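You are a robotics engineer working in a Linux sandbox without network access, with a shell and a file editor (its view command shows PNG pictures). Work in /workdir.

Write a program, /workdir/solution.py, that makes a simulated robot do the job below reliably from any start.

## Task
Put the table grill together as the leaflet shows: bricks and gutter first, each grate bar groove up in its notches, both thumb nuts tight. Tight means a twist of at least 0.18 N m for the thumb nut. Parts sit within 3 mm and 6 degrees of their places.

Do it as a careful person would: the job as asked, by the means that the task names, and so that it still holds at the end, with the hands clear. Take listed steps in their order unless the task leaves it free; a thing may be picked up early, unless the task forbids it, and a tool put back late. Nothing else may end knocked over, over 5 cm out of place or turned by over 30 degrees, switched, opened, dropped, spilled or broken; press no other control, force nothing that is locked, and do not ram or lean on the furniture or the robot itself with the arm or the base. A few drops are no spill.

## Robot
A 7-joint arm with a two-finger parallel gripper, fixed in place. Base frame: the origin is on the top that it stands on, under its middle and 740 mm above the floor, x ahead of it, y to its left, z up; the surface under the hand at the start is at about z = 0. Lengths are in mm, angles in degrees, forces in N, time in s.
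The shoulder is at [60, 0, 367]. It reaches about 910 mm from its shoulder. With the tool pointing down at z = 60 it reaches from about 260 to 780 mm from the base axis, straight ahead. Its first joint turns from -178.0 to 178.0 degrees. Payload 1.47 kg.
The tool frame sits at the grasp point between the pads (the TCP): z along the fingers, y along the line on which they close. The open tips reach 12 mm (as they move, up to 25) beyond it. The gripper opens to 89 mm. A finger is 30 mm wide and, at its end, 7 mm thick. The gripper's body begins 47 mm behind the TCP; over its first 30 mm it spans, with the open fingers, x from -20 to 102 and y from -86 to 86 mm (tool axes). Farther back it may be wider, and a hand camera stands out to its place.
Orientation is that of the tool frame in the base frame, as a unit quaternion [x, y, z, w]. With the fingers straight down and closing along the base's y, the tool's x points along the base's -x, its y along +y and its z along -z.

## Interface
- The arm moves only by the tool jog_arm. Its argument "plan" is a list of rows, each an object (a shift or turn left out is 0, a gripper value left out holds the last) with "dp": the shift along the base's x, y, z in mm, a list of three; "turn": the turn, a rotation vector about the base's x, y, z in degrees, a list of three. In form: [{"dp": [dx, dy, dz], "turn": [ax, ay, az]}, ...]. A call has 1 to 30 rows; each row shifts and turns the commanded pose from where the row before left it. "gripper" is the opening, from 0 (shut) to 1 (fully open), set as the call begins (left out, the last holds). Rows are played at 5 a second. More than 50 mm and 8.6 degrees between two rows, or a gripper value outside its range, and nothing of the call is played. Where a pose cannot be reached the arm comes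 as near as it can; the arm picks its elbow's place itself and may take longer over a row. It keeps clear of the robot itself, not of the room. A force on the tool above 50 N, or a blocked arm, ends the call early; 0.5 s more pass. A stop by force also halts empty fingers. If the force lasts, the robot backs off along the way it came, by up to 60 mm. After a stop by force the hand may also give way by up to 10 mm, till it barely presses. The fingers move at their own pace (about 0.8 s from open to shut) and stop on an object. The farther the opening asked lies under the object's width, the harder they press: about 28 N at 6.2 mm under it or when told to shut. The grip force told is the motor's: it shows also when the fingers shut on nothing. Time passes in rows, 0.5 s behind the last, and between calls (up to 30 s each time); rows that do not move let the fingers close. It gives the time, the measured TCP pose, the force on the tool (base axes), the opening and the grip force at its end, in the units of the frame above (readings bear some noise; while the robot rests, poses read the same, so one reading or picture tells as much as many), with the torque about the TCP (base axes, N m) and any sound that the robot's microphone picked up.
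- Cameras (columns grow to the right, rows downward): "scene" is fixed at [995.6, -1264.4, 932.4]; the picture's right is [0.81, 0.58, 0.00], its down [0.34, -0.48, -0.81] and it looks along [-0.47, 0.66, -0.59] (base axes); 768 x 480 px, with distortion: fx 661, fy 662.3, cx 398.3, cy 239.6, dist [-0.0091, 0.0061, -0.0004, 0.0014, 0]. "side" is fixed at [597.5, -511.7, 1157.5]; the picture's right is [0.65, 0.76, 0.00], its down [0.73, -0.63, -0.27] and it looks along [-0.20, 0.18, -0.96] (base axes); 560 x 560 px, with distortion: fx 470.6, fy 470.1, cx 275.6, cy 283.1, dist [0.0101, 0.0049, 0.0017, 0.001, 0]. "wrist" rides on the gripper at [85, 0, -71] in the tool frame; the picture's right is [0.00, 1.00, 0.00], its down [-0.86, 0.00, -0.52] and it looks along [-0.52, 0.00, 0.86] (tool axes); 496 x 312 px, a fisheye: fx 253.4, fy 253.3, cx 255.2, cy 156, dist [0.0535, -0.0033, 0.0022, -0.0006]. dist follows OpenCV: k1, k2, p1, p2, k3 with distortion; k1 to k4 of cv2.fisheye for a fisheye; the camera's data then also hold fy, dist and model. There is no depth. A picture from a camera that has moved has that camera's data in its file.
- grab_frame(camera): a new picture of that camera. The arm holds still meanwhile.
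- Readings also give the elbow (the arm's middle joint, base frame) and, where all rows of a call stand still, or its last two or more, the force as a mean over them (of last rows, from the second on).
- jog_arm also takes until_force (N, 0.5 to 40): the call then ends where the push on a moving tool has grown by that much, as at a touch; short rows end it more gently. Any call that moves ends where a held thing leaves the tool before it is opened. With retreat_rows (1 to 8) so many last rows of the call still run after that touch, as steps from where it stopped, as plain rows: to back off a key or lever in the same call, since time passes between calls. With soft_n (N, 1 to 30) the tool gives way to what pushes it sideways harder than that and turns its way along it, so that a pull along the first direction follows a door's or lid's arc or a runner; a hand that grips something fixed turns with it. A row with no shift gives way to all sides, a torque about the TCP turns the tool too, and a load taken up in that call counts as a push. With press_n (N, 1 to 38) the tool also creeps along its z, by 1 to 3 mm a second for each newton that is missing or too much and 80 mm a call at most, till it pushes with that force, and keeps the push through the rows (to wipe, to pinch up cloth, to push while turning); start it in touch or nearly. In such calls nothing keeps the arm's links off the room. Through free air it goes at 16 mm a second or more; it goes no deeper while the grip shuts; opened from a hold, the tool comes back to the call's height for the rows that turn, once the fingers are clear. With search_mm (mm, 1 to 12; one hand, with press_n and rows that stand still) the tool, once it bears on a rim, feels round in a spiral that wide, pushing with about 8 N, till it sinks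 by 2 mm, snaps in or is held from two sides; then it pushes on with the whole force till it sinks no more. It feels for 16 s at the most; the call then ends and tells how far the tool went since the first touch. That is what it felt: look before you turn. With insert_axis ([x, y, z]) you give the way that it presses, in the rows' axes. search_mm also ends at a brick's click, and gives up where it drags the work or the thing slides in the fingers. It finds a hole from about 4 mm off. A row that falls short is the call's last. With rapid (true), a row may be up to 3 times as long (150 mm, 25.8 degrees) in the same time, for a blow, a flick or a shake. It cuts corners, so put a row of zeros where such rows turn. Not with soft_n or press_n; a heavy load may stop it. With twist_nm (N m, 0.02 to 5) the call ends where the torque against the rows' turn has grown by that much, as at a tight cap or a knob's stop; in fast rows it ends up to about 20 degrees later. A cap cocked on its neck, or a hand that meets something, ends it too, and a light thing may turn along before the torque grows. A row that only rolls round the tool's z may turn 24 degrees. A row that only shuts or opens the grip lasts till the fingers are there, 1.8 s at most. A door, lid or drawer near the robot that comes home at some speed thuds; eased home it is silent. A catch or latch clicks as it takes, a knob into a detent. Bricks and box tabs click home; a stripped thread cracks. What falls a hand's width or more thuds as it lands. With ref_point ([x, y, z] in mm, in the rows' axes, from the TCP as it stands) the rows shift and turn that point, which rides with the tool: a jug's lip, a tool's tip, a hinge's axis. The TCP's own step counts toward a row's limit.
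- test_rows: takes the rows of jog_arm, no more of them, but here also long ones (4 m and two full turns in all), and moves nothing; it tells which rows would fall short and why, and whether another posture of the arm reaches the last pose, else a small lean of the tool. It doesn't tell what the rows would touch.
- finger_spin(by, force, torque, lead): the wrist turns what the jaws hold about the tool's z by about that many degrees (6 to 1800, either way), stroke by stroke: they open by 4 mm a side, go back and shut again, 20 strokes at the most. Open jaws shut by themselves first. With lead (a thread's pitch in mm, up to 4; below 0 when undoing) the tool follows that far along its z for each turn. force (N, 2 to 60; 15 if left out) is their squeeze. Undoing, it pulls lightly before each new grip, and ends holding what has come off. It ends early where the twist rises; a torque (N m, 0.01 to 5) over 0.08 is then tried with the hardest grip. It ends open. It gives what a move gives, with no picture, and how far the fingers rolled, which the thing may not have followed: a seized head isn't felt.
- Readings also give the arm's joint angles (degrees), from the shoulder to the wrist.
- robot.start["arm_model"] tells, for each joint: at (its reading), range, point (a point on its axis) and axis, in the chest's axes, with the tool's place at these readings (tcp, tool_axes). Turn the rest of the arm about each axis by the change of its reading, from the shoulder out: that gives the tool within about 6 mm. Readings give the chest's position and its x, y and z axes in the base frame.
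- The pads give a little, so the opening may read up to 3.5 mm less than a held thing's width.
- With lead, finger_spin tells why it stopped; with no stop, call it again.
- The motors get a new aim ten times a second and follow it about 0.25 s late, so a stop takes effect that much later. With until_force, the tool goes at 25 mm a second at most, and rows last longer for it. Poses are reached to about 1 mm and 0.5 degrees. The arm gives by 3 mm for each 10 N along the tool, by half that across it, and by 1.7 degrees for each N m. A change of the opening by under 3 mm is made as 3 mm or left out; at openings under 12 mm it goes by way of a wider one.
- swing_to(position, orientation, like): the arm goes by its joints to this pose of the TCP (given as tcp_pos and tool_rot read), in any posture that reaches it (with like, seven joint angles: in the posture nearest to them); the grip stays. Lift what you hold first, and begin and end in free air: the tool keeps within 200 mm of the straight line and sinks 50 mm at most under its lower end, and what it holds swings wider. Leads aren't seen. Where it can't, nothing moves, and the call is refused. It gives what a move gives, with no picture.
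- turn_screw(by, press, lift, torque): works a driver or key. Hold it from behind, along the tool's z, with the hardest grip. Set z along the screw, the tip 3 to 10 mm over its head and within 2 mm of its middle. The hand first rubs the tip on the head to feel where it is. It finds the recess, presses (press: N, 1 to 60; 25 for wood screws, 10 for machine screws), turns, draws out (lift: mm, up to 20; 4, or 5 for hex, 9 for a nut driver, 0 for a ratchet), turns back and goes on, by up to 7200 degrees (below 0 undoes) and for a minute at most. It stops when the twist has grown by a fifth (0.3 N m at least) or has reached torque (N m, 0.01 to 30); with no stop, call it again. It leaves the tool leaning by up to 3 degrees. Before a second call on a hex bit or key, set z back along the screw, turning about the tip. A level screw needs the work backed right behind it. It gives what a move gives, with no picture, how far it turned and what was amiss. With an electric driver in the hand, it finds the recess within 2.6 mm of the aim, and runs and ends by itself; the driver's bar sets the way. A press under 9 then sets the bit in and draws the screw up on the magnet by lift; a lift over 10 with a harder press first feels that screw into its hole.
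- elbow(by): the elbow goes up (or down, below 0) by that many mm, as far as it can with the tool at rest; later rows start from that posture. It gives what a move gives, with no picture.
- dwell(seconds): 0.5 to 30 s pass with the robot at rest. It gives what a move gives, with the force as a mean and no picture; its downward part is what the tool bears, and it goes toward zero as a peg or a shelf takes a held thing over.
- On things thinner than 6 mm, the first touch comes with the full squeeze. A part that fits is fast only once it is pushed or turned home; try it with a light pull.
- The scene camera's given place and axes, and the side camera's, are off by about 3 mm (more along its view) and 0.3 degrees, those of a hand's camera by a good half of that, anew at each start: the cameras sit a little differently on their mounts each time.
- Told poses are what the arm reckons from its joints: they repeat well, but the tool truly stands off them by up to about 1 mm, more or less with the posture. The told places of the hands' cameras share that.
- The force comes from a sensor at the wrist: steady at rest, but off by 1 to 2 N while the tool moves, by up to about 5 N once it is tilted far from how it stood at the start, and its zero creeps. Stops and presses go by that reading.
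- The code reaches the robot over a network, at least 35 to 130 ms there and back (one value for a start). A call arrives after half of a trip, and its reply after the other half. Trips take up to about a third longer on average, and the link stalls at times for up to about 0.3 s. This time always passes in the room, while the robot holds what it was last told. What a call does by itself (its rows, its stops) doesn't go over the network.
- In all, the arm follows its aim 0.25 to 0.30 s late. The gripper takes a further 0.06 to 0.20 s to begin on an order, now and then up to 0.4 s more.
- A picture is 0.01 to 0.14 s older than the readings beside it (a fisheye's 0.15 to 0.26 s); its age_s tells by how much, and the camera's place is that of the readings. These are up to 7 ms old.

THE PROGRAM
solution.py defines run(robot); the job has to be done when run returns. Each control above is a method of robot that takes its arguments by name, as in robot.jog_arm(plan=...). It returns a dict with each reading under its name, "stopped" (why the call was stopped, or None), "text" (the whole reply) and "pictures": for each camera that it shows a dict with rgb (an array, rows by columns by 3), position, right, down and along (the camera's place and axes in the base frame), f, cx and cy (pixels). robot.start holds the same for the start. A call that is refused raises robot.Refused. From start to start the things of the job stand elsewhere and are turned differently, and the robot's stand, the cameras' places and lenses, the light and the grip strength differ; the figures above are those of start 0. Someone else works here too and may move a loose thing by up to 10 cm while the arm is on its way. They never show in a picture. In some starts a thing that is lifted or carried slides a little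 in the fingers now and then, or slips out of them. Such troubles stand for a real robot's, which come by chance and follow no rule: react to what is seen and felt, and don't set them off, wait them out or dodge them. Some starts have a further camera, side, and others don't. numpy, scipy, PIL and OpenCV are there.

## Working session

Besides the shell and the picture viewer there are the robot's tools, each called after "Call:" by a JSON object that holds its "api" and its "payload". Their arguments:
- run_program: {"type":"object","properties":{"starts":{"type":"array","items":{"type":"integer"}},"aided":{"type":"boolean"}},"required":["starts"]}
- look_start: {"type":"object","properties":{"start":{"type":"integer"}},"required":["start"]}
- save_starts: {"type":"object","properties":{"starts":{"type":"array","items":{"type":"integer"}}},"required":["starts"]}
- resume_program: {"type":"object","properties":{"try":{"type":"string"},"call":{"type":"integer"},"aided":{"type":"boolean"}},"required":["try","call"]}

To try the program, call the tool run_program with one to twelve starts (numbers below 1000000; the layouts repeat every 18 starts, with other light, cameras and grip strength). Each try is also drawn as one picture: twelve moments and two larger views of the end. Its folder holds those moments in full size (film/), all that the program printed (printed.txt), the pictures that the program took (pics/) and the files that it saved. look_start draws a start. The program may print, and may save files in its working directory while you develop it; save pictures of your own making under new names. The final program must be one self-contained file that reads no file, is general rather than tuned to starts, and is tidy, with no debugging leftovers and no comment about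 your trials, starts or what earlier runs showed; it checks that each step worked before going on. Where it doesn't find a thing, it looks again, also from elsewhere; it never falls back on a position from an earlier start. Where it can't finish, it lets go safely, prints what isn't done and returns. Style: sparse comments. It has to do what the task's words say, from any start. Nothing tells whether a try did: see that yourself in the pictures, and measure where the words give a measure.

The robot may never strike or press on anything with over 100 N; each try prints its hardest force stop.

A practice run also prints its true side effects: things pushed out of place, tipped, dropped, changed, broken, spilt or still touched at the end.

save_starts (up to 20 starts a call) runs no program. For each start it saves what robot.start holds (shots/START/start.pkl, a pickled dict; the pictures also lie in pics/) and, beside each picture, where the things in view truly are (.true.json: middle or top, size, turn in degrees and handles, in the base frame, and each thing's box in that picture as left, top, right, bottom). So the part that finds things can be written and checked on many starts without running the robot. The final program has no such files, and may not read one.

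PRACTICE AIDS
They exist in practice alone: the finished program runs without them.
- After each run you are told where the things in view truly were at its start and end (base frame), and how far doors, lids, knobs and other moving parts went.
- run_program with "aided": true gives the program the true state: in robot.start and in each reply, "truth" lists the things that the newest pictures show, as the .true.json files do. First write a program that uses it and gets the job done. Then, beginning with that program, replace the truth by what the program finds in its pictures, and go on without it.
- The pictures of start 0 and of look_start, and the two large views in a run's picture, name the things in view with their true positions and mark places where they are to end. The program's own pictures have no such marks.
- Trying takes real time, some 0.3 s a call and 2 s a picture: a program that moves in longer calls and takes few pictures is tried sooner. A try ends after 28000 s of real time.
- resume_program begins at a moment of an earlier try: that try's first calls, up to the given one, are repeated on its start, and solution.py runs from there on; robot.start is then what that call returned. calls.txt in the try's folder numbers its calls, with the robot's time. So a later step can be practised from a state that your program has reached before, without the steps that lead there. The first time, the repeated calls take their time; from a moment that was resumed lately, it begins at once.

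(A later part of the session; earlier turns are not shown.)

```bash
cd /workdir; ls; wc -l src/*; cat src/a_geometry.py src/b_models.py src/c_arm.py
```

```text
ba.py
base.py
boxF.pkl
boxfit.pkl
boxfit_old.pkl
cal.pkl
dbox.py
dev.py
dimfit.py
geo.py
he0.npy
ih.py
mk.sh
mkx.sh
mont.py
pics
rect.py
runs
seg.py
shots
sm.py
solution.py
src
start0
sv.py
t.py
t2.py
up.py
v
  148 src/a_geometry.py
  158 src/b_models.py
   83 src/c_arm.py
  193 src/d_vision.py
  254 src/e_job.py
   73 src/t_debug.py
   16 src/t_survey.py
    7 src/x1.py
  932 total
"""Assembles the table grill, guided by the wrist camera and the wrist's force sensor."""
import functools
import itertools
from dataclasses import dataclass
from typing import Callable

import cv2
import numpy as np
from scipy.spatial.transform import Rotation

inv = np.linalg.inv
norm = np.linalg.norm


class Trouble(Exception):
    """A step cannot be done."""


# Poses are 4 x 4 matrices, in mm and degrees.

def rigid(position, rotation):
    pose = np.eye(4)
    pose[:3, :3], pose[:3, 3] = rotation, position
    return pose


def frame(x=0.0, y=0.0, z=0.0, yaw=0.0, pitch=0.0, roll=0.0):
    return rigid((x, y, z), Rotation.from_euler("ZYX", (yaw, pitch, roll), degrees=True).as_matrix())


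def downward(x, y, z, yaw, pitch=0.0, roll=0.0):
    """Tool pose with its camera side toward yaw; pitch swings the fingers to that side."""
    return frame(x, y, z, yaw, roll=180) @ frame(pitch=pitch, roll=roll)


def from_vector(vector):
    return rigid(vector[:3], Rotation.from_rotvec(vector[3:6], degrees=True).as_matrix())


def to_vector(pose):
    return np.r_[pose[:3, 3], Rotation.from_matrix(pose[:3, :3]).as_rotvec(degrees=True)]


def difference(start, end):
    """Shift and turn from one pose to another, along the base's axes."""
    return to_vector(rigid(end[:3, 3] - start[:3, 3], end[:3, :3] @ start[:3, :3].T))


def apply(pose, points):
    return np.asarray(points, float) @ pose[:3, :3].T + pose[:3, 3]


def raised(pose, height):
    return frame(z=height) @ pose


def heading(pose):
    return np.degrees(np.arctan2(pose[1, 0], pose[0, 0]))


def wrap(angle):
    return (angle + 180) % 360 - 180


def cuboids(*rows, mirror=""):
    """Cuboids from rows (x0, x1, y0, y1, z0, z1), with their mirror images in the named axes."""
    boxes = np.array(rows, float).reshape(-1, 3, 2)
    for axis in map("xyz".index, mirror):
        images = boxes.copy()
        images[:, axis] = -boxes[:, axis, ::-1]
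        boxes = np.unique(np.vstack([boxes, images]), axis=0)
    return boxes


def distance(points, boxes):
    """Signed distance of each point from a union of cuboids."""
    out = np.abs(points[:, None] - boxes.mean(2)) - np.diff(boxes)[..., 0] / 2
    return (norm(np.maximum(out, 0), axis=2) + np.minimum(out.max(2), 0)).min(1)


def blocked(points, eye, boxes):
    """Which points are hidden from the eye by the cuboids."""
    rays = eye - points
    rays[np.abs(rays) < 1e-6] = 1e-6
    cuts = (boxes + (0.06, -0.06) - points[:, None, :, None]) / rays[:, None, :, None]
    enter, leave = cuts.min(3).max(2), cuts.max(3).min(2)
    return ((leave > enter) & (leave > 0) & (enter < 1)).any(1)


def line(start, end, step=2.5):
    """Rows of (point, direction) along a straight edge."""
    start, span = np.array(start, float), np.subtract(end, start)
    count = max(2, round(norm(span) / step))
    points = start + span * (np.arange(count)[:, None] + 0.5) / count
    return np.c_[points, np.tile(span / norm(span), (count, 1))]


def circle(x, z, radius, count):
    angles = np.linspace(0, 2 * np.pi, count, endpoint=False)
    cos, sin, zero = np.cos(angles), np.sin(angles), np.zeros(count)
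    return np.c_[x + radius * cos, radius * sin, z + zero, -sin, cos, zero]


def outline(boxes, step=2.5):
    """Rows of (point, direction) along the convex edges of a union of cuboids."""
    rows = []
    for box, axis, (i, j) in itertools.product(boxes, range(3), itertools.product((0, 1), repeat=2)):
        if box[axis, 1] - box[axis, 0] < 5:
            continue
        b, c = (axis + 1) % 3, (axis + 2) % 3
        ends = np.zeros((2, 3))
        ends[:, axis], ends[:, b], ends[:, c] = box[axis], box[b, i], box[c, j]
        edge = line(*ends, step)
        around = [p * np.eye(3)[b] + q * np.eye(3)[c] for p in (-0.1, 0.1) for q in (-0.1, 0.1)]
        filled = sum(distance(edge[:, :3] + shift, boxes) < 0 for shift in around)
        rows.append(edge[filled == 1])
    return np.vstack(rows)


class Shape:
    """A solid of cuboids and the edges that pictures show of it; `core` is what hides those."""

    def __init__(self, solid, edges=None, core=None):
        self.solid = solid
        self.core = solid if core is None else core
        self.edges = edges
        self.footprint = (self.core if self.core.any() else solid) * [[1], [1], [0]] + [[0, 0], [0, 0], [-99, 99]]
        self.skin = outline(solid, 5)[:, :3]
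        self.bounds = np.stack([solid[:, :, 0].min(0), solid[:, :, 1].max(0)], 1)[None]

    def cover(self):
        """Points that lie within the shape as seen from above, and points just around it."""
        x, y = np.meshgrid(*(np.arange(low - 10, high + 10.1, 2) for low, high in self.bounds[0, :2]))
        points = np.c_[x.ravel(), y.ravel(), np.zeros(x.size)]
        depth = distance(points, self.footprint)
        return points[depth < -0.9], points[(depth > 3.9) & (depth < 10)]


def gap(shape, pose, other, other_pose, limit=15.0):
    """Distance between two shapes, up to the limit."""
    least = limit
    for a, b, between in ((shape, other, inv(other_pose) @ pose), (other, shape, inv(pose) @ other_pose)):
        points = apply(between, a.skin)
        points = points[distance(points, b.bounds) < limit]
        if len(points):
            least = min(least, distance(points, b.solid).min())
    return least


FULL_OPENING = 88.8
STRAIGHTEST_ELBOW = 35
CAMERA_PLACE = (85, 0, -71)


def tips(opening):
    """How far the finger tips stand beyond the TCP."""
    return np.sqrt(55 ** 2 - (opening / 2 - 9) ** 2) - 29.9


@functools.cache
def hand(opening):
    y, z = opening / 2, tips(opening)
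    fingers = cuboids((-15.5, 15.5, y, y + 7, z - 38, z), (-8.5, 8.5, y, y + 13.5, z - 38, z - 8),
                      (-15, 15, y + 1, y + 18, z - 53, z - 38), (-14.5, 14.5, y / 2, y + 33, z - 68, z - 50),
                      (-7, 7, y + 26, y + 53, z - 90, z - 62), (-24, 33, -53, 53, -110, -47), mirror="y")
    rest = cuboids((-58, -30, -18, 18, -122, -80), (66, 114, -16, 16, -102, -64), (-40, 66, -45, 45, -180, -100))
    return Shape(np.vstack([fingers, rest]), core=fingers + (-1.5, 1.5))


def firebox():
    """x runs from ear to ear and y toward the back wall; the origin is on the table."""
    body = cuboids((126.3, 130, -85, 85, 26, 78), (126.3, 130, -85, -69, 78, 100), (126.3, 130, -61, 21, 78, 100),
                   (126.3, 130, 29, 85, 78, 100), (-126.3, 126.3, 81, 85, 26, 100), (-126.3, 126.3, -85, -81, 26, 74),
                   (-126.3, 126.3, -81, 81, 26, 29.5), (130, 178, -50, 50, 73, 76),
                   (-120.5, 120.5, 28.2, 30.7, 29.5, 35), (-120.5, 120.5, -30.7, -28.2, 29.5, 35),
                   (38.3, 40.9, -28.2, 28.2, 29.5, 35), (118, 120.5, -28.2, 28.2, 29.5, 35),
                   (100, 124, -132.8, -85, 43, 46), (121.2, 124, -130, -101.8, 46, 58),
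                   (100, 124, -132.8, -130, 46, 58), (100, 124, -101.8, -99, 46, 58),
                   (96.5, 111.2, 90, 92.5, 62, 96), (111.2, 114.4, 85, 92.5, 62, 99.5), mirror="x")
    pegs = cuboids((161, 167, -3, 3, 76, 116), (161.5, 166.5, 32.5, 37.5, 76, 89), mirror="xy")
    return Shape(np.vstack([body, pegs]), outline(body, 4))


def rail():
    teeth = [(x - 6, x + 6, -3, 3, 20, 29) for x in (0, 30, 60, 90)]
    solid = cuboids((-125, 125, -3, 3, 0, 14), (-135, 135, -3, 3, 14, 20), (114, 135, -3, 3, 20, 29), *teeth,
                    mirror="x")
    return Shape(solid, outline(solid))


def block(length, width, height):
    solid = cuboids((-length / 2, length / 2, -width / 2, width / 2, 0, height))
    return Shape(solid, outline(solid))


def handle():
    shape = block(110, 24, 24)
    shape.edges = np.vstack([shape.edges] + [circle(x, 24, 3.65, 10) for x in (-35, 0, 35)])
    return shape


def nut():
    solid = cuboids((-13, 13, -5, 5, 0, 16), (-5, 5, -13, 13, 0, 16), (-10.5, 10.5, -10.5, 10.5, 0, 16))
    return Shape(solid, np.vstack([circle(0, 16, 13, 32), circle(0, 16, 3.5, 12)]), core=cuboids((0, 0, 0, 0, 0, 0)))


def gutter():
    solid = cuboids((-120, 120, -13, 13, 0, 1.5), (-120, 120, 10.5, 13, 0, 22), (117.5, 120, -13, 13, 0, 22),
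                    mirror="xy")
    hull = block(240, 26, 22)
    return Shape(solid, hull.edges, core=hull.solid)


def shield():
    solid = cuboids((-110, 110, -1.5, 1.5, 0, 80), (-110, 110, -4, 4, 80, 88))
    rim = [line((-106, y, 85), (106, y, 85)) for y in (-4, 4)] + [line((x, -2, 86.3), (x, 2, 86.3), 1) for x in (-110, 110)]
    plate = cuboids((-110, 110, -1.5, 1.5, 0, 80))
    return Shape(solid, np.vstack([*rim, outline(plate)]), core=np.vstack([plate, cuboids((-107, 107, -3, 3, 80, 85))]))


def bar():
    solid = cuboids((-95, 95, -8, 8, 0, 16), (-41, 41, -3, 3, -5, 0))
    core = cuboids((-95, 95, -8, 8, 0, 8), (-95, 95, 7, 8, 8, 16), mirror="y")
    edges = outline(solid[:1])
    grooves = [line((x, 0, 9), (x, y, 16), 1.5) for x in (-95, 95) for y in (-6.2, 6.2)]
    return Shape(solid, np.vstack([edges[edges[:, 4] == 0], *grooves]), core)


def ramp(value, low, high):
    return np.clip((value - low) / (high - low), 0, 1)


def creamy(red, green, blue):
    return ramp((green - blue) / (green + blue), 0.02, 0.06)


def golden(red, green, blue):
    return ramp((green - blue) / (green + blue), 0.1, 0.2)


def reddish(red, green, blue):
    return ramp((red - green) / (red + green), 0.02, 0.07) * ramp((red - blue) / (red + blue), 0, 0.04)


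def dark(red, green, blue):
    return 1 - blue / 255


def silvery(red, green, blue):
    return ramp(np.abs((red - blue) / (red + blue) + 0.02), 0.11, 0.05) * ramp(red, 40, 200)


class Grip:
    """The tool's pose in a part's frame, such that the shut finger tips meet at a given point."""

    def __init__(self, width, spare, tip, yaw=0, pitch=0, roll=0, cost=0):
        self.pose = downward(*tip, yaw, pitch, roll) @ frame(z=-tips(width))
        self.width, self.opening, self.release, self.cost = width, width + spare, width + min(spare, 7), cost


@dataclass(eq=False)
class Kind:
    """A sort of part. Its frame is at the middle of its underside, with x along its length."""

    name: str
    shape: Shape
    levels: tuple  # heights of the edges to search for
    colour: Callable
    score: float  # what the search's score and the share of matching edges have to reach together
    rest: float  # height at which it waits
    seats: list  # poses in the firebox's frame
    entry: float  # it can catch from this far above its seat
    grips: list
    turns: tuple = (0, 180)


@dataclass(eq=False)
class Part:
    kind: Kind
    pose: np.ndarray
    seat: np.ndarray = None


FIREBOX = firebox()
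BASE_PLATE = Shape(cuboids((-140, 137, -140, 140, 68, 103)))
RACK = Shape(cuboids((-88, 88, -25, 25, -6, 14)))

BRICK = Kind("firebrick", block(74, 54, 22), (22,), creamy, 1.9, 0,
             [frame(x, 0, 29.5) for x in (0, -79.4, 79.4)], 5.5,
             [Grip(54, spare, (0, 0, height), cost=(12 - spare + height - 10) / 4)
              for spare in (12, 7) for height in (10, 14.5)])
GUTTER = Kind("fat gutter", gutter(), (22,), silvery, 1.8, 0, [frame(0, -116, 46)], 12,
              [Grip(2.5, 10.5, (35, side * 11.75, 9), roll=roll, cost=abs(roll) / 3)
               for side in (-1, 1) for roll in (0, -5, 5)])
RAIL = Kind("notched rail", rail(), (29, 20), golden, 1.3, 6, [frame(0, y, 64) for y in (-65, 25)], 22,
            [Grip(72, 8, (0, 0, 21.4), yaw=90)])
BAR = Kind("grate bar", bar(), (16,), silvery, 1.4, 12, [frame(x, -20, 84, 90) for x in range(-105, 106, 30)], 15,
           [Grip(16, 10, (x, 0, height), pitch=pitch, cost=pitch / 5)
            for x, height, pitch in ((22, 8.5, 0), (10, 10, 15), (0, 12.5, 30))])
SHIELD = Kind("wind shield", shield(), (88,), silvery, 1.75, 6, [frame(0, 87.5, 65)], 35, [Grip(8, 14, (30, 0, 70))])
HANDLE = Kind("handle", handle(), (24,), reddish, 1.8, 0, [frame(x, 0, 76, 90) for x in (-163.5, 163.5)], 40,
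              [Grip(24, spare, (0, 0, 9), cost=(14 - spare) / 4) for spare in (14, 7)])
NUT = Kind("thumb nut", nut(), (16,), creamy, 2.1, 0, [frame(x, 0, 100) for x in (-163.5, 163.5)], 16,
           [Grip(25.5, spare, (0, 0, 4), cost=(13 - spare) / 4) for spare in (13, 8)], tuple(range(0, 360, 30)))
LEAFLET_ORDER = (BRICK, GUTTER, RAIL, BAR, SHIELD, HANDLE, NUT)


class Arm:
    """The robot's motions. `pose` is where the tool is, `aim` where it was sent."""

    def __init__(self, robot):
        self.robot = robot
        self.model = {key: np.array(value) for key, value in robot.start["arm_model"].items()}
        self.chest = np.array(robot.start["chest position"])
        self.read(robot.start)
        self.aim = self.pose

    def read(self, reply):
        self.pose = rigid(reply["tcp_pos"], Rotation.from_quat(reply["tool_rot"]).as_matrix())
        self.width = reply["gripper_width"]
        self.force = np.array(reply["ft_force"])
        self.torque = np.array(reply["wrist_torque"])
        self.joints = np.array(reply["joint angles"])
        self.stopped = reply["stopped"]
        self.text = reply["text"]

    def forward(self, joints):
        """Tool pose and Jacobian (per radian) at these joint angles."""
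        model, chain, axes, points = self.model, frame(*self.chest), [], []
        for axis, point, turn in zip(model["axis"], model["point"], np.radians(joints - model["at"])):
            axes.append(chain[:3, :3] @ axis)
            points.append(apply(chain, point))
            rotation = cv2.Rodrigues(axis * turn)[0]
            chain = chain @ rigid(point - rotation @ point, rotation)
        pose = chain @ rigid(model["tcp"], model["tool_axes"].T)
        return pose, np.c_[np.cross(axes, pose[:3, 3] - points), axes].T

    def posture(self, pose):
        """Joint angles, elbow up and well inside their ranges, that reach the pose; else None."""
        bearing = np.degrees(np.arctan2(pose[1, 3], pose[0, 3] - self.model["point"][0, 0]))
        joints = np.array([bearing, 15, 0, 115, 0, 50, wrap(bearing - heading(pose))])
        low, high = (self.model["range"] + (4, -4)).T
        low[3] = STRAIGHTEST_ELBOW
        weight = np.array([1, 1, 1, 200, 200, 200])
        for _ in range(30):
            reached, jacobian = self.forward(joints)
            error = difference(reached, pose)
            if np.abs(error).max() < 0.2:
                return joints
            error[3:] = np.radians(error[3:])
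            system = np.vstack([jacobian * weight[:, None], np.diag([5, 5, 60, 5, 15, 5, 5])])
            step = np.degrees(np.linalg.lstsq(system, np.r_[error * weight, np.zeros(7)], rcond=None)[0])
            joints = np.clip(joints + step * min(1, 25 / np.abs(step).max()), low, high)
        return None

    def swing(self, pose):
        joints = self.posture(pose)
        if joints is None:
            raise Trouble("a pose is out of reach")
        self.read(self.robot.swing_to(position=pose[:3, 3].tolist(), like=joints.tolist(),
                                      orientation=Rotation.from_matrix(pose[:3, :3]).as_quat().tolist()))
        self.aim = self.pose if self.stopped else pose
        if self.stopped:
            raise Trouble(f"the arm was stopped on its way: {self.stopped}")

    def move(self, *poses, step=30.0, settle=0, opening=None, **options):
        """Goes straight through the poses. False if the move was stopped short."""
        rows = []
        for pose in poses:
            change = difference(self.aim, pose)
            count = int(np.ceil(max(norm(change[:3]) / step, norm(change[3:]) / 6, 1) - 1e-6))
            rows += [{"dp": (change[:3] / count).tolist(), "turn": (change[3:] / count).tolist()}] * count
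            self.aim = pose
        rows += [{"dp": [0, 0, 0]}] * settle
        if opening is not None:
            options["gripper"] = min(1.0, opening / FULL_OPENING)
        for first in range(0, len(rows), 30):
            self.read(self.robot.jog_arm(plan=rows[first:first + 30], **options))
            if self.stopped:
                self.aim = self.pose
                return False
        return True

    def grip(self, opening):
        self.move(settle=3, opening=opening)

    def picture(self):
        return self.robot.grab_frame(camera="wrist")["pictures"]["wrist"]
```

```bash
cd /workdir; cat src/d_vision.py
```

```text
class View:
    """A wrist picture. `camera` is the camera's pose, with the mount's correction."""

    def __init__(self, picture, tool, opening, correction):
        self.tool, self.hand = tool, hand(round(opening))
        self.image = (255 * (picture["rgb"] / 255) ** 0.7).astype(np.float32)
        self.focus, self.middle = np.array([picture["f"], picture["fy"]]), np.array([picture["cx"], picture["cy"]])
        self.bend = np.r_[picture["dist"][::-1], 1]
        axes = Rotation.from_matrix(np.c_[picture["right"], picture["down"], picture["along"]]).as_matrix()
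        self.told = rigid(apply(tool, CAMERA_PLACE), axes)
        self.camera = self.told @ correction

    def project(self, points):
        local = apply(inv(self.camera), points)
        radius = np.hypot(local[..., :1], local[..., 1:2]) + 1e-9
        angle = np.arctan2(radius, local[..., 2:])
        return local[..., :2] / radius * angle * np.polyval(self.bend, angle ** 2) * self.focus + self.middle

    def sample(self, image, pixels, method=cv2.INTER_LINEAR):
        return cv2.remap(image, pixels.astype(np.float32), None, method)

    def shows(self, points, things):
        """Which points lie in the picture, with neither the hand nor these (shape, pose) before them."""
        pixels = self.project(points)
        seen = ((pixels > 4) & (pixels < np.array(self.image.shape[1::-1]) - 5)).all(1)
        for shape, pose in [(self.hand, self.tool), *things]:
            local, eye = apply(inv(pose), points), apply(inv(pose), self.camera[:3, 3])
            near = np.flatnonzero(seen & blocked(local, eye, shape.bounds + (-2, 2)))
            seen[near] = ~blocked(local[near], eye, shape.core)
        return seen

    def clear(self):
        """The part of the picture that the fingers leave free."""
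        mask = np.ones(self.image.shape[:2], np.float32)
        for box in self.hand.core:
            corners = self.project(apply(self.tool, list(itertools.product(*box))))
            cv2.fillConvexPoly(mask, cv2.convexHull(corners.round().astype(np.int32)), 0)
        return mask

    def traces(self, shape, pose, things, reach):
        """The visible edge points of a shape and how the picture changes across them."""
        points, along = apply(pose, shape.edges[:, :3]), shape.edges[:, 3:] @ pose[:3, :3].T
        pixels = self.project(points)
        tangent = self.project(points + along) - pixels
        length = norm(tangent, axis=1)
        seen = self.shows(points, [(shape, pose), *things]) & (length * norm(points - self.camera[:3, 3], axis=1) > 90)
        if seen.sum() < 6:
            return None
        points, pixels, tangent = points[seen], pixels[seen], tangent[seen] / length[seen, None]
        normal = tangent[:, ::-1] * (-1, 1)
        offsets = np.arange(-reach - 1, reach + 1.1, 0.25)
        across = pixels[:, None] + offsets[:, None] * normal[:, None]
        profile = sum(self.sample(self.image, across + k * tangent[:, None], cv2.INTER_CUBIC) for k in (-1.2, 0, 1.2))
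        slope = (profile[:, 4:] - profile[:, :-4]) / 3
        gain = np.stack([((self.project(points + step) - pixels) * normal).sum(1) for step in np.eye(3) / 10], 1) * 10
        return Traces(points, gain, offsets[2:-2], slope)


@dataclass
class Traces:
    points: np.ndarray
    gain: np.ndarray
    offsets: np.ndarray
    slope: np.ndarray

    def jacobian(self, pose):
        """Pixels across each edge for each mm and degree along the axes of the pose."""
        gain, points = self.gain @ pose[:3, :3], apply(inv(pose), self.points)
        return np.c_[gain, np.radians(np.cross(points, gain))]

    def nearest(self, reach):
        """Offset and weight of the best edge near each point. Bright areas spread a little in pictures."""
        strength, rows = norm(self.slope, axis=2), np.arange(len(self.slope))
        inner, offsets = strength[:, 1:-1], self.offsets[1:-1]
        merit = inner * (inner >= strength[:, :-2]) * (inner > strength[:, 2:]) * np.exp(-0.5 * (offsets / reach) ** 2)
        best = merit.argmax(1) + 1
        before, peak, after = (strength[rows, best + k] for k in (-1, 0, 1))
        offset = self.offsets[best] + 0.125 * (before - after) / np.minimum(before - 2 * peak + after, -1e-6)
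        offset += 0.3 * np.sign(self.slope[rows, best].sum(1))
        return offset, (merit.max(1) > 0) * (peak > 7) * np.minimum(peak / 25, 1) ** 2


def refine(view, shape, pose, spread, things=(), axes=np.eye(4)):
    """Fits a shape's pose to the edges in the view.

    `spread` tells how far it may shift and turn along `axes`, which are given in the shape's own frame.
    Returns the pose and the share of its edge points that lie on edges of the picture.
    """
    change, prior, share = np.zeros(6), np.diag(1 / (np.array(spread) + 1e-4) ** 2), 0
    for reach in (3, 2.5, 2, 1.5, 1.2, 1.2):
        moved = pose @ axes @ from_vector(change)
        traces = view.traces(shape, moved @ inv(axes), things, reach)
        if not traces:
            return pose, 0
        jacobian, (offset, weight) = traces.jacobian(moved), traces.nearest(reach)
        step = np.zeros(6)
        for _ in range(3):
            trust = weight / (1 + ((offset - jacobian @ step) / (0.4 * reach)) ** 2)
            step = np.linalg.solve(jacobian.T * trust @ jacobian + prior, jacobian.T @ (trust * offset) - prior @ change)
        change += step
        share = np.mean((weight > 0.2) & (np.abs(offset - jacobian @ step) < 1))
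    return pose @ axes @ from_vector(change) @ inv(axes), share


def slide(view, shape, pose, reach, things=()):
    """The pose, shifted along its length by up to reach, at which the shape's edges meet the strongest of the view's."""
    traces = view.traces(shape, pose, things, 3 * reach)
    if not traces:
        return pose
    shifts, strength = np.arange(-reach, reach + 0.1, 0.25), np.sqrt(norm(traces.slope, axis=2))
    merit = sum(abs(gain) * np.interp(gain * shifts, traces.offsets, row)
                for gain, row in zip(traces.jacobian(pose)[:, 0], strength))
    return pose @ frame(shifts[np.argmax(merit * (1 - 0.2 * (shifts / reach) ** 2))])


def calibrate(views, shape, pose):
    """Fits the correction of the camera's mount along with the pose of a shape that lies on the table."""
    spread = np.r_[10, 10, 0.3, 0.05, 0.05, 5, 2.5, 2.5, 2.5, 0.2, 0.2, 0.2]
    change, prior = np.zeros(12), np.diag(1 / spread ** 2)
    for reach in (5, 4, 3, 3, 2.5, 2, 1.5, 1.2, 1.2, 1.2):
        moved, rows = pose @ from_vector(change[:6]), []
        for view in views:
            view.camera = view.told @ from_vector(change[6:])
            traces = view.traces(shape, moved, (), reach)
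            if traces:
                rows.append(np.c_[traces.jacobian(moved), -traces.jacobian(view.camera), *traces.nearest(reach)])
        jacobian, offset, weight = np.split(np.vstack(rows), (12, 13), axis=1)
        weighted = jacobian * weight / (1 + (offset / (0.4 * reach)) ** 2)
        change += np.linalg.solve(weighted.T @ jacobian + prior, weighted.T @ offset[:, 0] - prior @ change)
    return from_vector(change[6:]), pose @ from_vector(change[:6])


CELL = 2.0


def plan_view(view, centre, height, cells, colour):
    """The picture as a map of a level plane: two layers of edge direction and one of the colour's match."""
    steps = np.arange(-2 * cells[0], 2 * cells[0] + 1) * CELL / 2, np.arange(-2 * cells[1], 2 * cells[1] + 1) * CELL / 2
    x, y = np.meshgrid(*steps)
    pixels = view.project(np.dstack([x + centre[0], y + centre[1], np.full_like(x, height)]))
    image, seen = cv2.GaussianBlur(view.sample(view.image, pixels), None, 1), view.sample(view.clear, pixels)
    dx, dy = (cv2.Sobel(image, -1, *order) / 8 for order in ((1, 0), (0, 1)))
    cos, sin, energy = (dy * dy - dx * dx).sum(2), -2 * (dx * dy).sum(2), (dx * dx + dy * dy).sum(2)
    layers = np.dstack([cos / (energy + 30), sin / (energy + 30), colour(*cv2.split(image + 1))])
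    layers *= cv2.erode(seen, np.ones((7, 7)))[..., None]
    return cv2.GaussianBlur(layers.astype(np.float32), None, 1)[::2, ::2]


def stencil(shape, height, yaw, cells, tinted):
    """What plan_view shows of a shape's edges at one height, and of its top."""
    def mark(points, layer, values):
        spots = (apply(frame(yaw=yaw), points)[:, :2] / CELL + cells).round().astype(int)
        np.add.at(layers[..., layer], (spots[:, 1], spots[:, 0]), values)

    layers = np.zeros((2 * cells[1] + 1, 2 * cells[0] + 1, 3), np.float32)
    edges = shape.edges[(np.abs(shape.edges[:, 2] - height) < 3) & (shape.edges[:, 5] == 0)]
    twice = 2 * (np.arctan2(edges[:, 4], edges[:, 3]) + np.radians(yaw))
    lengthwise = np.abs(edges[:, 3]) > 0.7
    weights = np.where(lengthwise, lengthwise.sum(), (~lengthwise).sum()) ** -0.6
    mark(edges[:, :3], 0, np.cos(twice) * weights / weights.sum())
    mark(edges[:, :3], 1, np.sin(twice) * weights / weights.sum())
    if tinted:
        inside, around = shape.cover
        mark(inside, 2, 1 / len(inside))
        mark(around, 2, -1 / len(around))
    return layers


def search(view, shape, heights, colour, least, guess, reach, swing):
    """Scores and level poses within reach (mm) and swing (degrees) of a guess where the view shows the shape, best first."""
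    radius = norm(np.abs(shape.bounds[0, :2]).max(1))
    turns = int(swing * np.radians(radius) / (1.5 * CELL) + 0.5)
    yaws = heading(guess) + (np.linspace(-swing, swing, 2 * turns + 1) if turns else np.zeros(1))
    corners = np.vstack([apply(frame(yaw=yaw), list(itertools.product(*shape.bounds[0]))) for yaw in yaws])
    cells = (corners.max(0)[:2] / CELL).astype(int) + 8
    margin = (np.broadcast_to(reach, 2) / CELL).astype(int)
    scores = 0
    for index, height in enumerate(heights):
        plan = plan_view(view, guess[:2, 3], guess[2, 3] + height, cells + margin, colour)
        scores += np.array([cv2.matchTemplate(plan, stencil(shape, height, yaw, cells, index == 0), cv2.TM_CCORR)
                            for yaw in yaws]) / len(heights)
    best, found = scores.max(0), []
    x, y = np.meshgrid(*(np.arange(-count, count + 1) * CELL for count in margin))
    spots = np.dstack([x, y, 0 * x]) + guess[:3, 3]
    while len(found) < 12 and best.max() > least:
        row, column = np.unravel_index(best.argmax(), best.shape)
        pose = frame(*spots[row, column], yaws[scores[:, row, column].argmax()])
        found.append((best.max(), pose))
        best[(np.abs(apply(inv(pose), spots)[..., :2]) < np.diff(shape.bounds[0, :2]).T - 1).all(2)] = -1
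    return found
```

```bash
cd /workdir; cat src/e_job.py src/t_debug.py mk.sh mkx.sh
```

```text
CARRY_HEIGHT = 130
FIRST_LOOKS = ((290, -330, 0), (420, -120, 0), (250, -520, -90))
# Camera places (x and y from the firebox, yaw, pitch) and what tends to lie there.
LOOKOUTS = (
    ((260, -90, 0, 20), (BRICK, NUT)),
    ((260, 190, 0, 20), (NUT, HANDLE, BRICK)),
    ((175, 290, 0, 10), (SHIELD, GUTTER, RAIL, HANDLE)),
    ((80, -340, -90, 20), (BAR,)),
    ((260, 290, 0, 20), LEAFLET_ORDER),
    ((150, 230, 0, 10), LEAFLET_ORDER),
    ((170, 0, 0, 10), LEAFLET_ORDER),
    ((170, -300, -90, 20), LEAFLET_ORDER),
    ((0, -340, -90, 20), LEAFLET_ORDER),
)


@dataclass
class Plan:
    """How to move a part: by which grip, and by how much its two frames are turned."""

    grip: Grip
    take: np.ndarray
    give: np.ndarray


class Job:
    def __init__(self, robot):
        self.arm = Arm(robot)
        self.correction = np.eye(4)
        self.box = None
        self.parts = []
        self.racks = []
        self.area = None

    def things(self, *but):
        """The known (shape, pose) on the table."""
        return [(FIREBOX, self.box)] + [(part.kind.shape, part.pose) for part in self.parts if part not in but]

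    def loose(self, kind):
        return [part for part in self.parts if part.kind is kind and part.seat is None]

    def missing(self, kind):
        return len(kind.seats) - sum(part.kind is kind for part in self.parts)

    def look(self, pose=None):
        if pose is not None:
            self.arm.swing(pose)
        self.arm.move(settle=2)
        return View(self.arm.picture(), self.arm.pose, self.arm.width, self.correction)

    # Finding things

    def find_firebox(self):
        for swing, (x, y, yaw) in itertools.product((30, 180), FIRST_LOOKS):
            view = self.look(downward(x, y, 250, yaw))
            for _, pose in search(view, FIREBOX, (100, 76, 35), dark, 0.25, frame(x, y, 0, 90), 120, swing)[:1]:
                turned = [downward(*(pose[:2, 3] + 35 * np.array(shift)), 250, yaw)
                          for shift, yaw in (((1, -1), 90), ((1, 1), -90), ((1, 0), 180))]
                views = [view] + [self.look(tool) for tool in turned]
                correction, self.box = calibrate(views, FIREBOX, pose)
                if all(refine(each, FIREBOX, self.box, (1, 1, 0, 0, 0, 0.5))[1] > 0.5 for each in views):
                    self.correction = correction
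                    return
        raise Trouble("the firebox was not found")

    def notice(self, view, kind, guess, reach, swing):
        """Notes the loose parts of a kind that the view shows around a guess, and returns them."""
        seen, swing = [], 0 if kind is NUT else swing
        for score, pose in search(view, kind.shape, kind.levels, kind.colour, kind.score - 1, guess, reach, swing):
            known = [part for part in self.loose(kind) if gap(kind.shape, pose, kind.shape, part.pose) < 0.5]
            others = self.things(*known)
            pose, share = refine(view, kind.shape, pose, (4, 4, 0, 0, 0, 3 * (swing > 0)), others)
            if kind in (BAR, SHIELD, GUTTER):
                pose = slide(view, kind.shape, pose, 8, others)
                pose, share = refine(view, kind.shape, pose, (1, 1, 0, 0, 0, 1), others)
            if score + share < kind.score or set(known) & set(seen) or any(gap(kind.shape, pose, *other) < -1 for other in others):
                continue
            if known or self.missing(kind):
                seen.append(Part(kind, pose))
                self.parts = [part for part in self.parts if part not in known] + seen[-1:]
        return seen

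    def survey(self, *kinds):
        for (x, y, yaw, pitch), likely in LOOKOUTS:
            wanted = [kind for kind in likely if kind in kinds and self.missing(kind)]
            if not wanted:
                continue
            camera = downward(*(self.box[:2, 3] + (x, y)), 305, yaw, pitch)
            view = self.look(camera @ inv(frame(*CAMERA_PLACE)))
            middle = apply(camera, (-150, 0, 250))
            for kind in wanted:
                guess = frame(*middle[:2], kind.rest, 90 * (kind is BAR))
                self.notice(view, kind, guess, 230, 90 if kind in (BRICK, HANDLE) else 30)

    def track_box(self, view, *but):
        pose, share = refine(view, FIREBOX, self.box, (1, 1, 0, 0, 0, 0.4), self.things(*but)[1:])
        self.box = pose

    # Planning

    def room(self, tool, opening, part):
        """The cost of having the hand here, by how near it comes to things."""
        near = [thing for thing in self.things(part) + self.racks if norm(thing[1][:2, 3] - tool[:2, 3]) < 330]
        least = min([gap(hand(opening), tool, *thing, 5) for thing in near], default=5)
        return 5 - least + 4 * max(0, 1.5 - least)

    def overhang(self, tool, opening):
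        """The cost of reaching out beyond the job's things, where furniture may stand."""
        points = apply(tool, hand(opening).skin[::8])
        return max(0, (self.area[:, 0] - points[:, :2]).max() - 50, (points[:, :2] - self.area[:, 1]).max() - 40) / 5

    def plan(self, part, seat):
        kind, options = part.kind, []
        for grip in kind.grips:
            takes, gives = [], []
            for turn in (frame(yaw=yaw) for yaw in kind.turns):
                tool = part.pose @ turn @ grip.pose
                takes.append((self.room(tool, grip.opening, part) + self.overhang(tool, grip.opening), turn, tool))
                tool = self.box @ seat @ turn @ grip.pose
                gives.append((self.room(tool, grip.release, part) + self.blindness(tool), turn, tool))
            options += [(grip.cost + take[0] + give[0], Plan(grip, take[1], give[1]), take[2], give[2])
                        for take in takes for give in gives]
        least, best = np.inf, None
        for cost, plan, take, give in sorted(options, key=lambda option: option[0]):
            if cost >= least:
                break
            stations = (take, self.above(take, part.pose), self.above(give, self.box @ seat), give)
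            postures = [self.arm.posture(station) for station in stations]
            if any(joints is None for joints in postures):
                continue
            for start, end in ((self.arm.joints, postures[1]), postures[1:3]):
                way = (self.arm.forward(joints)[0] for joints in np.linspace(start, end, 7)[1:-1])
                cost += abs(end[6] - start[6]) / 200 + max(self.overhang(tool, plan.grip.opening) for tool in way) / 2
            if cost < least:
                least, best = cost, plan
        if best is None:
            raise Trouble(f"the {kind.name} is out of reach")
        return best

    def blindness(self, tool):
        """The cost of placing with the camera turned away from the firebox's middle."""
        return norm(apply(inv(self.box) @ tool, CAMERA_PLACE)[:2] * (1, 0.5)) / 100

    def above(self, tool, pose):
        """The tool's pose raised so far that the part at this pose is at carrying height."""
        height = CARRY_HEIGHT + 25 * any(part.kind is SHIELD and part.seat is not None for part in self.parts)
        return raised(tool, height - pose[2, 3])

    # Handling

    def approach(self, kind, seat):
        """Brings the hand over a loose part of the kind and finds it from there. Returns it and its plan."""
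        for _ in range(6):
            if not self.loose(kind):
                self.survey(kind)
            if not self.loose(kind):
                break
            part = max(self.loose(kind), key=lambda each: norm(each.pose[:2, 3]))
            plan = self.plan(part, seat)
            before = part.pose @ plan.take
            tool = self.above(before @ plan.grip.pose, part.pose)
            self.arm.move(opening=plan.grip.opening, settle=1)
            view = self.look(tool)
            self.parts.remove(part)
            for part in self.notice(view, kind, before, 30, 12)[:1]:
                if kind is NUT:
                    part.pose[:3, :3] = before[:3, :3]
                if norm(part.pose[:2, 3] - before[:2, 3]) < 10:
                    return part, Plan(plan.grip, np.eye(4), plan.give)
        raise Trouble(f"no {kind.name} was found")

    def pick(self, part, grip):
        """Takes the part and lifts it to carrying height. False if the fingers didn't get it."""
        arm, tool = self.arm, part.pose @ grip.pose
        high = self.above(tool, part.pose)
        arm.move(high, raised(tool, 30))
        reached = arm.move(tool, step=3, until_force=5)
        if reached:
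            arm.grip(0)
        if not reached or abs(arm.width - grip.width) > 2:
            arm.grip(grip.opening)
            arm.move(high)
            return False
        shift = next(x for x in range(0, 200, 5) if gap(part.kind.shape, frame(x, 0, 60) @ part.pose, BASE_PLATE,
                                                         np.eye(4)) > 8)
        arm.move(raised(tool, 24), step=8)
        arm.move(frame(shift, 0, 24) @ tool, frame(shift) @ high)
        return True

    def in_hand(self, view, part, held):
        """The part's pose in the tool's frame, or None if the view doesn't show it there."""
        spread = (0.3, 0.5, 1, 1.5, 0.5, 1) if part.kind is RAIL else (2, 0.3, 1, 0.4, 1.5, 0.4)
        pose, share = refine(view, part.kind.shape, view.tool @ held, spread, axes=inv(held))
        return inv(view.tool) @ pose if share > 0.3 else None

    def insert(self, part, plan, seat):
        """Sets the held part down in its seat. False if it is lost on the way."""
        arm, kind, held = self.arm, part.kind, inv(plan.grip.pose)
        nominal = held
        for nudge in ((0, 0), (0, 0), (0.8, 0.8), (-0.8, -0.8), (0.8, -0.8), (-0.8, 0.8)):
            target = self.box @ seat @ plan.give
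            view = self.look(self.above(target @ inv(held), target))
            held = self.in_hand(view, part, nominal)
            if held is None:
                return False
            part.pose = view.tool @ held
            self.track_box(view)
            target = self.box @ frame(*nudge) @ seat @ plan.give
            goal = target @ inv(held)
            arm.move(self.above(goal, target), raised(goal, kind.entry + 5))
            arm.move(raised(goal, -3), step=2, until_force=3)
            if kind in (HANDLE, NUT) and arm.pose[2, 3] - goal[2, 3] > kind.entry - 3:
                arm.move(settle=3, press_n=6, search_mm=4)
                arm.move(raised(arm.aim, goal[2, 3] - 3 - arm.aim[2, 3]), step=2, until_force=3)
            part.pose = arm.pose @ held
            if arm.pose[2, 3] - goal[2, 3] < (9 if kind is NUT else 2.5):
                return True
            arm.move(self.above(goal, target))
        raise Trouble(f"the {kind.name} does not go into its seat")

    def tighten(self, part, grip):
        arm = self.arm
        for _ in range(5):
            arm.read(arm.robot.finger_spin(by=900, torque=0.26, lead=1))
            arm.aim = arm.pose
            if arm.stopped:
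                break
        part.pose = arm.pose @ inv(grip.pose)

    def install(self, kind, seat):
        for _ in range(5):
            part, plan = self.approach(kind, seat)
            if not self.pick(part, plan.grip):
                continue
            if not self.insert(part, plan, seat):
                raise Trouble("lost")
            if kind is NUT:
                self.tighten(part, plan.grip)
            self.arm.grip(plan.grip.release)
            self.arm.move(self.above(self.arm.aim, part.pose))
            part.seat = seat
            view = self.look()
            part.pose, share = refine(view, kind.shape, part.pose, (2, 2, 1, 1, 1, 1), self.things(part))
            return
        raise Trouble(f"the {kind.name} could not be put in place")

    def prepare(self):
        self.find_firebox()
        self.survey(*LEAFLET_ORDER)
        self.racks = [(RACK, part.pose) for part in self.loose(RAIL) + self.loose(SHIELD)]
        points = np.vstack([apply(pose, shape.skin) for shape, pose in self.things()])
        self.area = np.c_[points.min(0), points.max(0)][:2]


import pickle, time, os, traceback
np.set_printoptions(precision=2, suppress=True, linewidth=200)
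LOG = open('log.txt', 'w'); VIEWS = []; NCALL = [0]; T0 = time.time()
def log(*a): print(*a, file=LOG, flush=True)
def v6(p): return to_vector(p)
KNOWN = ("joints allow a turn about the tool's z of", 'stopped', 'text', 't', 'tcp_pos', 'tool_rot', 'ft_force', 'mean force', 'wrist_torque', 'gripper_width', 'gripper_force', 'joint angles', 'elbow', 'chest position', 'chest axes', 'pictures', 'truth')
class Proxy:
    def __init__(s, r): s.r = r; s.start = r.start; s.Refused = r.Refused; s._g = 0
    def __getattr__(s, n):
        def call(**k):
            NCALL[0] += 1
            r = getattr(s.r, n)(**k)
            if n != 'grab_frame':
                o = {a: b for a, b in k.items() if a not in ('plan', 'like', 'orientation', 'position')}
                log(f"    #{NCALL[0]} t={r.get('t')} {n} {len(k.get('plan', ()))} {o} p={r['tcp_pos']} w={r['gripper_width']}/{r['gripper_force']} F={r['ft_force']} M={r['wrist_torque']}", (r['stopped'] or '')[:45],
                    *[f'{a}={b}' for a, b in r.items() if a not in KNOWN])
            s.last = r; s.grip = r.get('gripper_force', getattr(s, '_g', 0)); s._g = s.grip
            return r
        return call
def spy(owner, name, fmt):
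    f = owner[name] if isinstance(owner, dict) else getattr(owner, name)
    def g(*a, **k):
        r = f(*a, **k)
        try: fmt(r, *a, **k)
        except Exception: log(traceback.format_exc())
        return r
    if isinstance(owner, dict): owner[name] = g
    else: setattr(owner, name, g)
def state(job):
    return dict(correction=job.correction, box=job.box, area=job.area, racks=[p for _, p in job.racks], model=job.arm.model, chest=job.arm.chest, aim=job.arm.aim,
                parts=[(LEAFLET_ORDER.index(p.kind), p.pose, p.seat) for p in job.parts])
def on_look(view, job, *a):
    view.n = NCALL[0]
    pickle.dump(dict(pic=job.arm.robot.last['pictures']['wrist'], pose=job.arm.pose, w=job.arm.width, state=state(job), truth=job.arm.robot.last.get('truth')), open(f'view{NCALL[0]:04d}.pkl', 'wb'))
    log(f'  LOOK {NCALL[0]}', 'aim error', difference(job.arm.aim, job.arm.pose))
    for t in job.arm.robot.last.get('truth') or ():
        c = apply(inv(job.arm.pose), t['centre'])
        if norm(c) < 85 and job.arm.robot.grip > 5: log('  TRUE in hand', t['name'], c, 'yaw %.0f' % ((t['yaw'] - heading(job.arm.pose) + 45) % 90 - 45), 'tilt', t['tilt'])
spy(Job, 'look', on_look)
def shape_name(s): return next((k.name for k in LEAFLET_ORDER if k.shape is s), 'box')
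def on_refine(r, view, shape, pose, spread, things=(), axes=np.eye(4)):
    log(f'  refine {shape_name(shape)} share {r[1]:.2f} change', v6(inv(pose @ axes) @ r[0] @ axes), 'at', r[0][:3, 3], '%.2f' % heading(r[0]))
    pickle.dump((view.n, shape_name(shape), pose, r[0]), open('fits.pkl', 'ab'))
spy(globals(), 'refine', on_refine)
spy(globals(), 'slide', lambda r, view, shape, pose, *a: log('  slide %.2f' % (inv(pose) @ r)[0, 3]))
spy(globals(), 'search', lambda r, view, shape, *a: log('  search', shape_name(shape), np.array([x[0] for x in r])))
spy(Job, 'plan', lambda r, job, part, seat: log(f'  plan {part.kind.name} grip {part.kind.grips.index(r.grip)} take psi %.0f give psi %.0f' % (heading(part.pose @ r.take @ r.grip.pose), heading(job.box @ seat @ r.give @ r.grip.pose))))
spy(Job, 'insert', lambda r, job, part, plan, seat: log('  inserted', r, v6(inv(job.box @ seat @ plan.give) @ part.pose)))
def on_install(r, job, kind, seat):
    p = next(p for p in job.parts if p.seat is seat); d = inv(job.box @ seat) @ p.pose
    if abs(heading(d)) > 90: d = d @ frame(yaw=180)
    log(f'DONE {kind.name} call {NCALL[0]} real {time.time() - T0:.0f}', v6(d))
    pickle.dump(state(job), open(f'state{NCALL[0]:04d}.pkl', 'wb'))
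spy(Job, 'install', on_install)
spy(Job, 'prepare', lambda r, job: (log('PREPARED call', NCALL[0], v6(job.correction), [job.missing(k) for k in LEAFLET_ORDER]), pickle.dump(state(job), open(f'state{NCALL[0]:04d}.pkl', 'wb'))))
def restore(robot, path):
    s = pickle.load(open(path, 'rb')); robot.start = dict(robot.start, arm_model=s['model']); robot.start['chest position'] = s['chest']
    NCALL[0] = int(path[-8:-4]); job = Job(robot); job.arm.aim = s['aim']
    job.correction, job.box, job.area, job.racks = s['correction'], s['box'], s['area'], [(RACK, p) for p in s['racks']]
    job.parts = [Part(LEAFLET_ORDER[k], p, None if q is None else min(LEAFLET_ORDER[k].seats, key=lambda x: norm(x - q))) for k, p, q in s['parts']]
    return job
def run(robot):
    robot = Proxy(robot)
    try:
        if RESUME: job = restore(robot, RESUME)
        else: job = Job(robot); job.prepare()
        for kind in LEAFLET_ORDER[:UPTO]:
            for seat in kind.seats:
                if not any(p.seat is seat for p in job.parts): job.install(kind, seat)
    except Exception:
        log(traceback.format_exc()); print(traceback.format_exc()[-100:]); robot.grab_frame(camera='scene')
#!/bin/bash
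# mk.sh upto [resume state]
cd /workdir; cat src/[a-g]_*.py src/t_debug.py > solution.py; echo "UPTO=$1; RESUME='$2'" >> solution.py; python -c "import ast;ast.parse(open('solution.py').read())"
#!/bin/bash
# mkx.sh experiment.py state
cd /workdir; cat src/[a-g]_*.py src/t_debug.py $1 > solution.py; echo "RESUME='$2'" >> solution.py; python -c "import ast;ast.parse(open('solution.py').read())"
```

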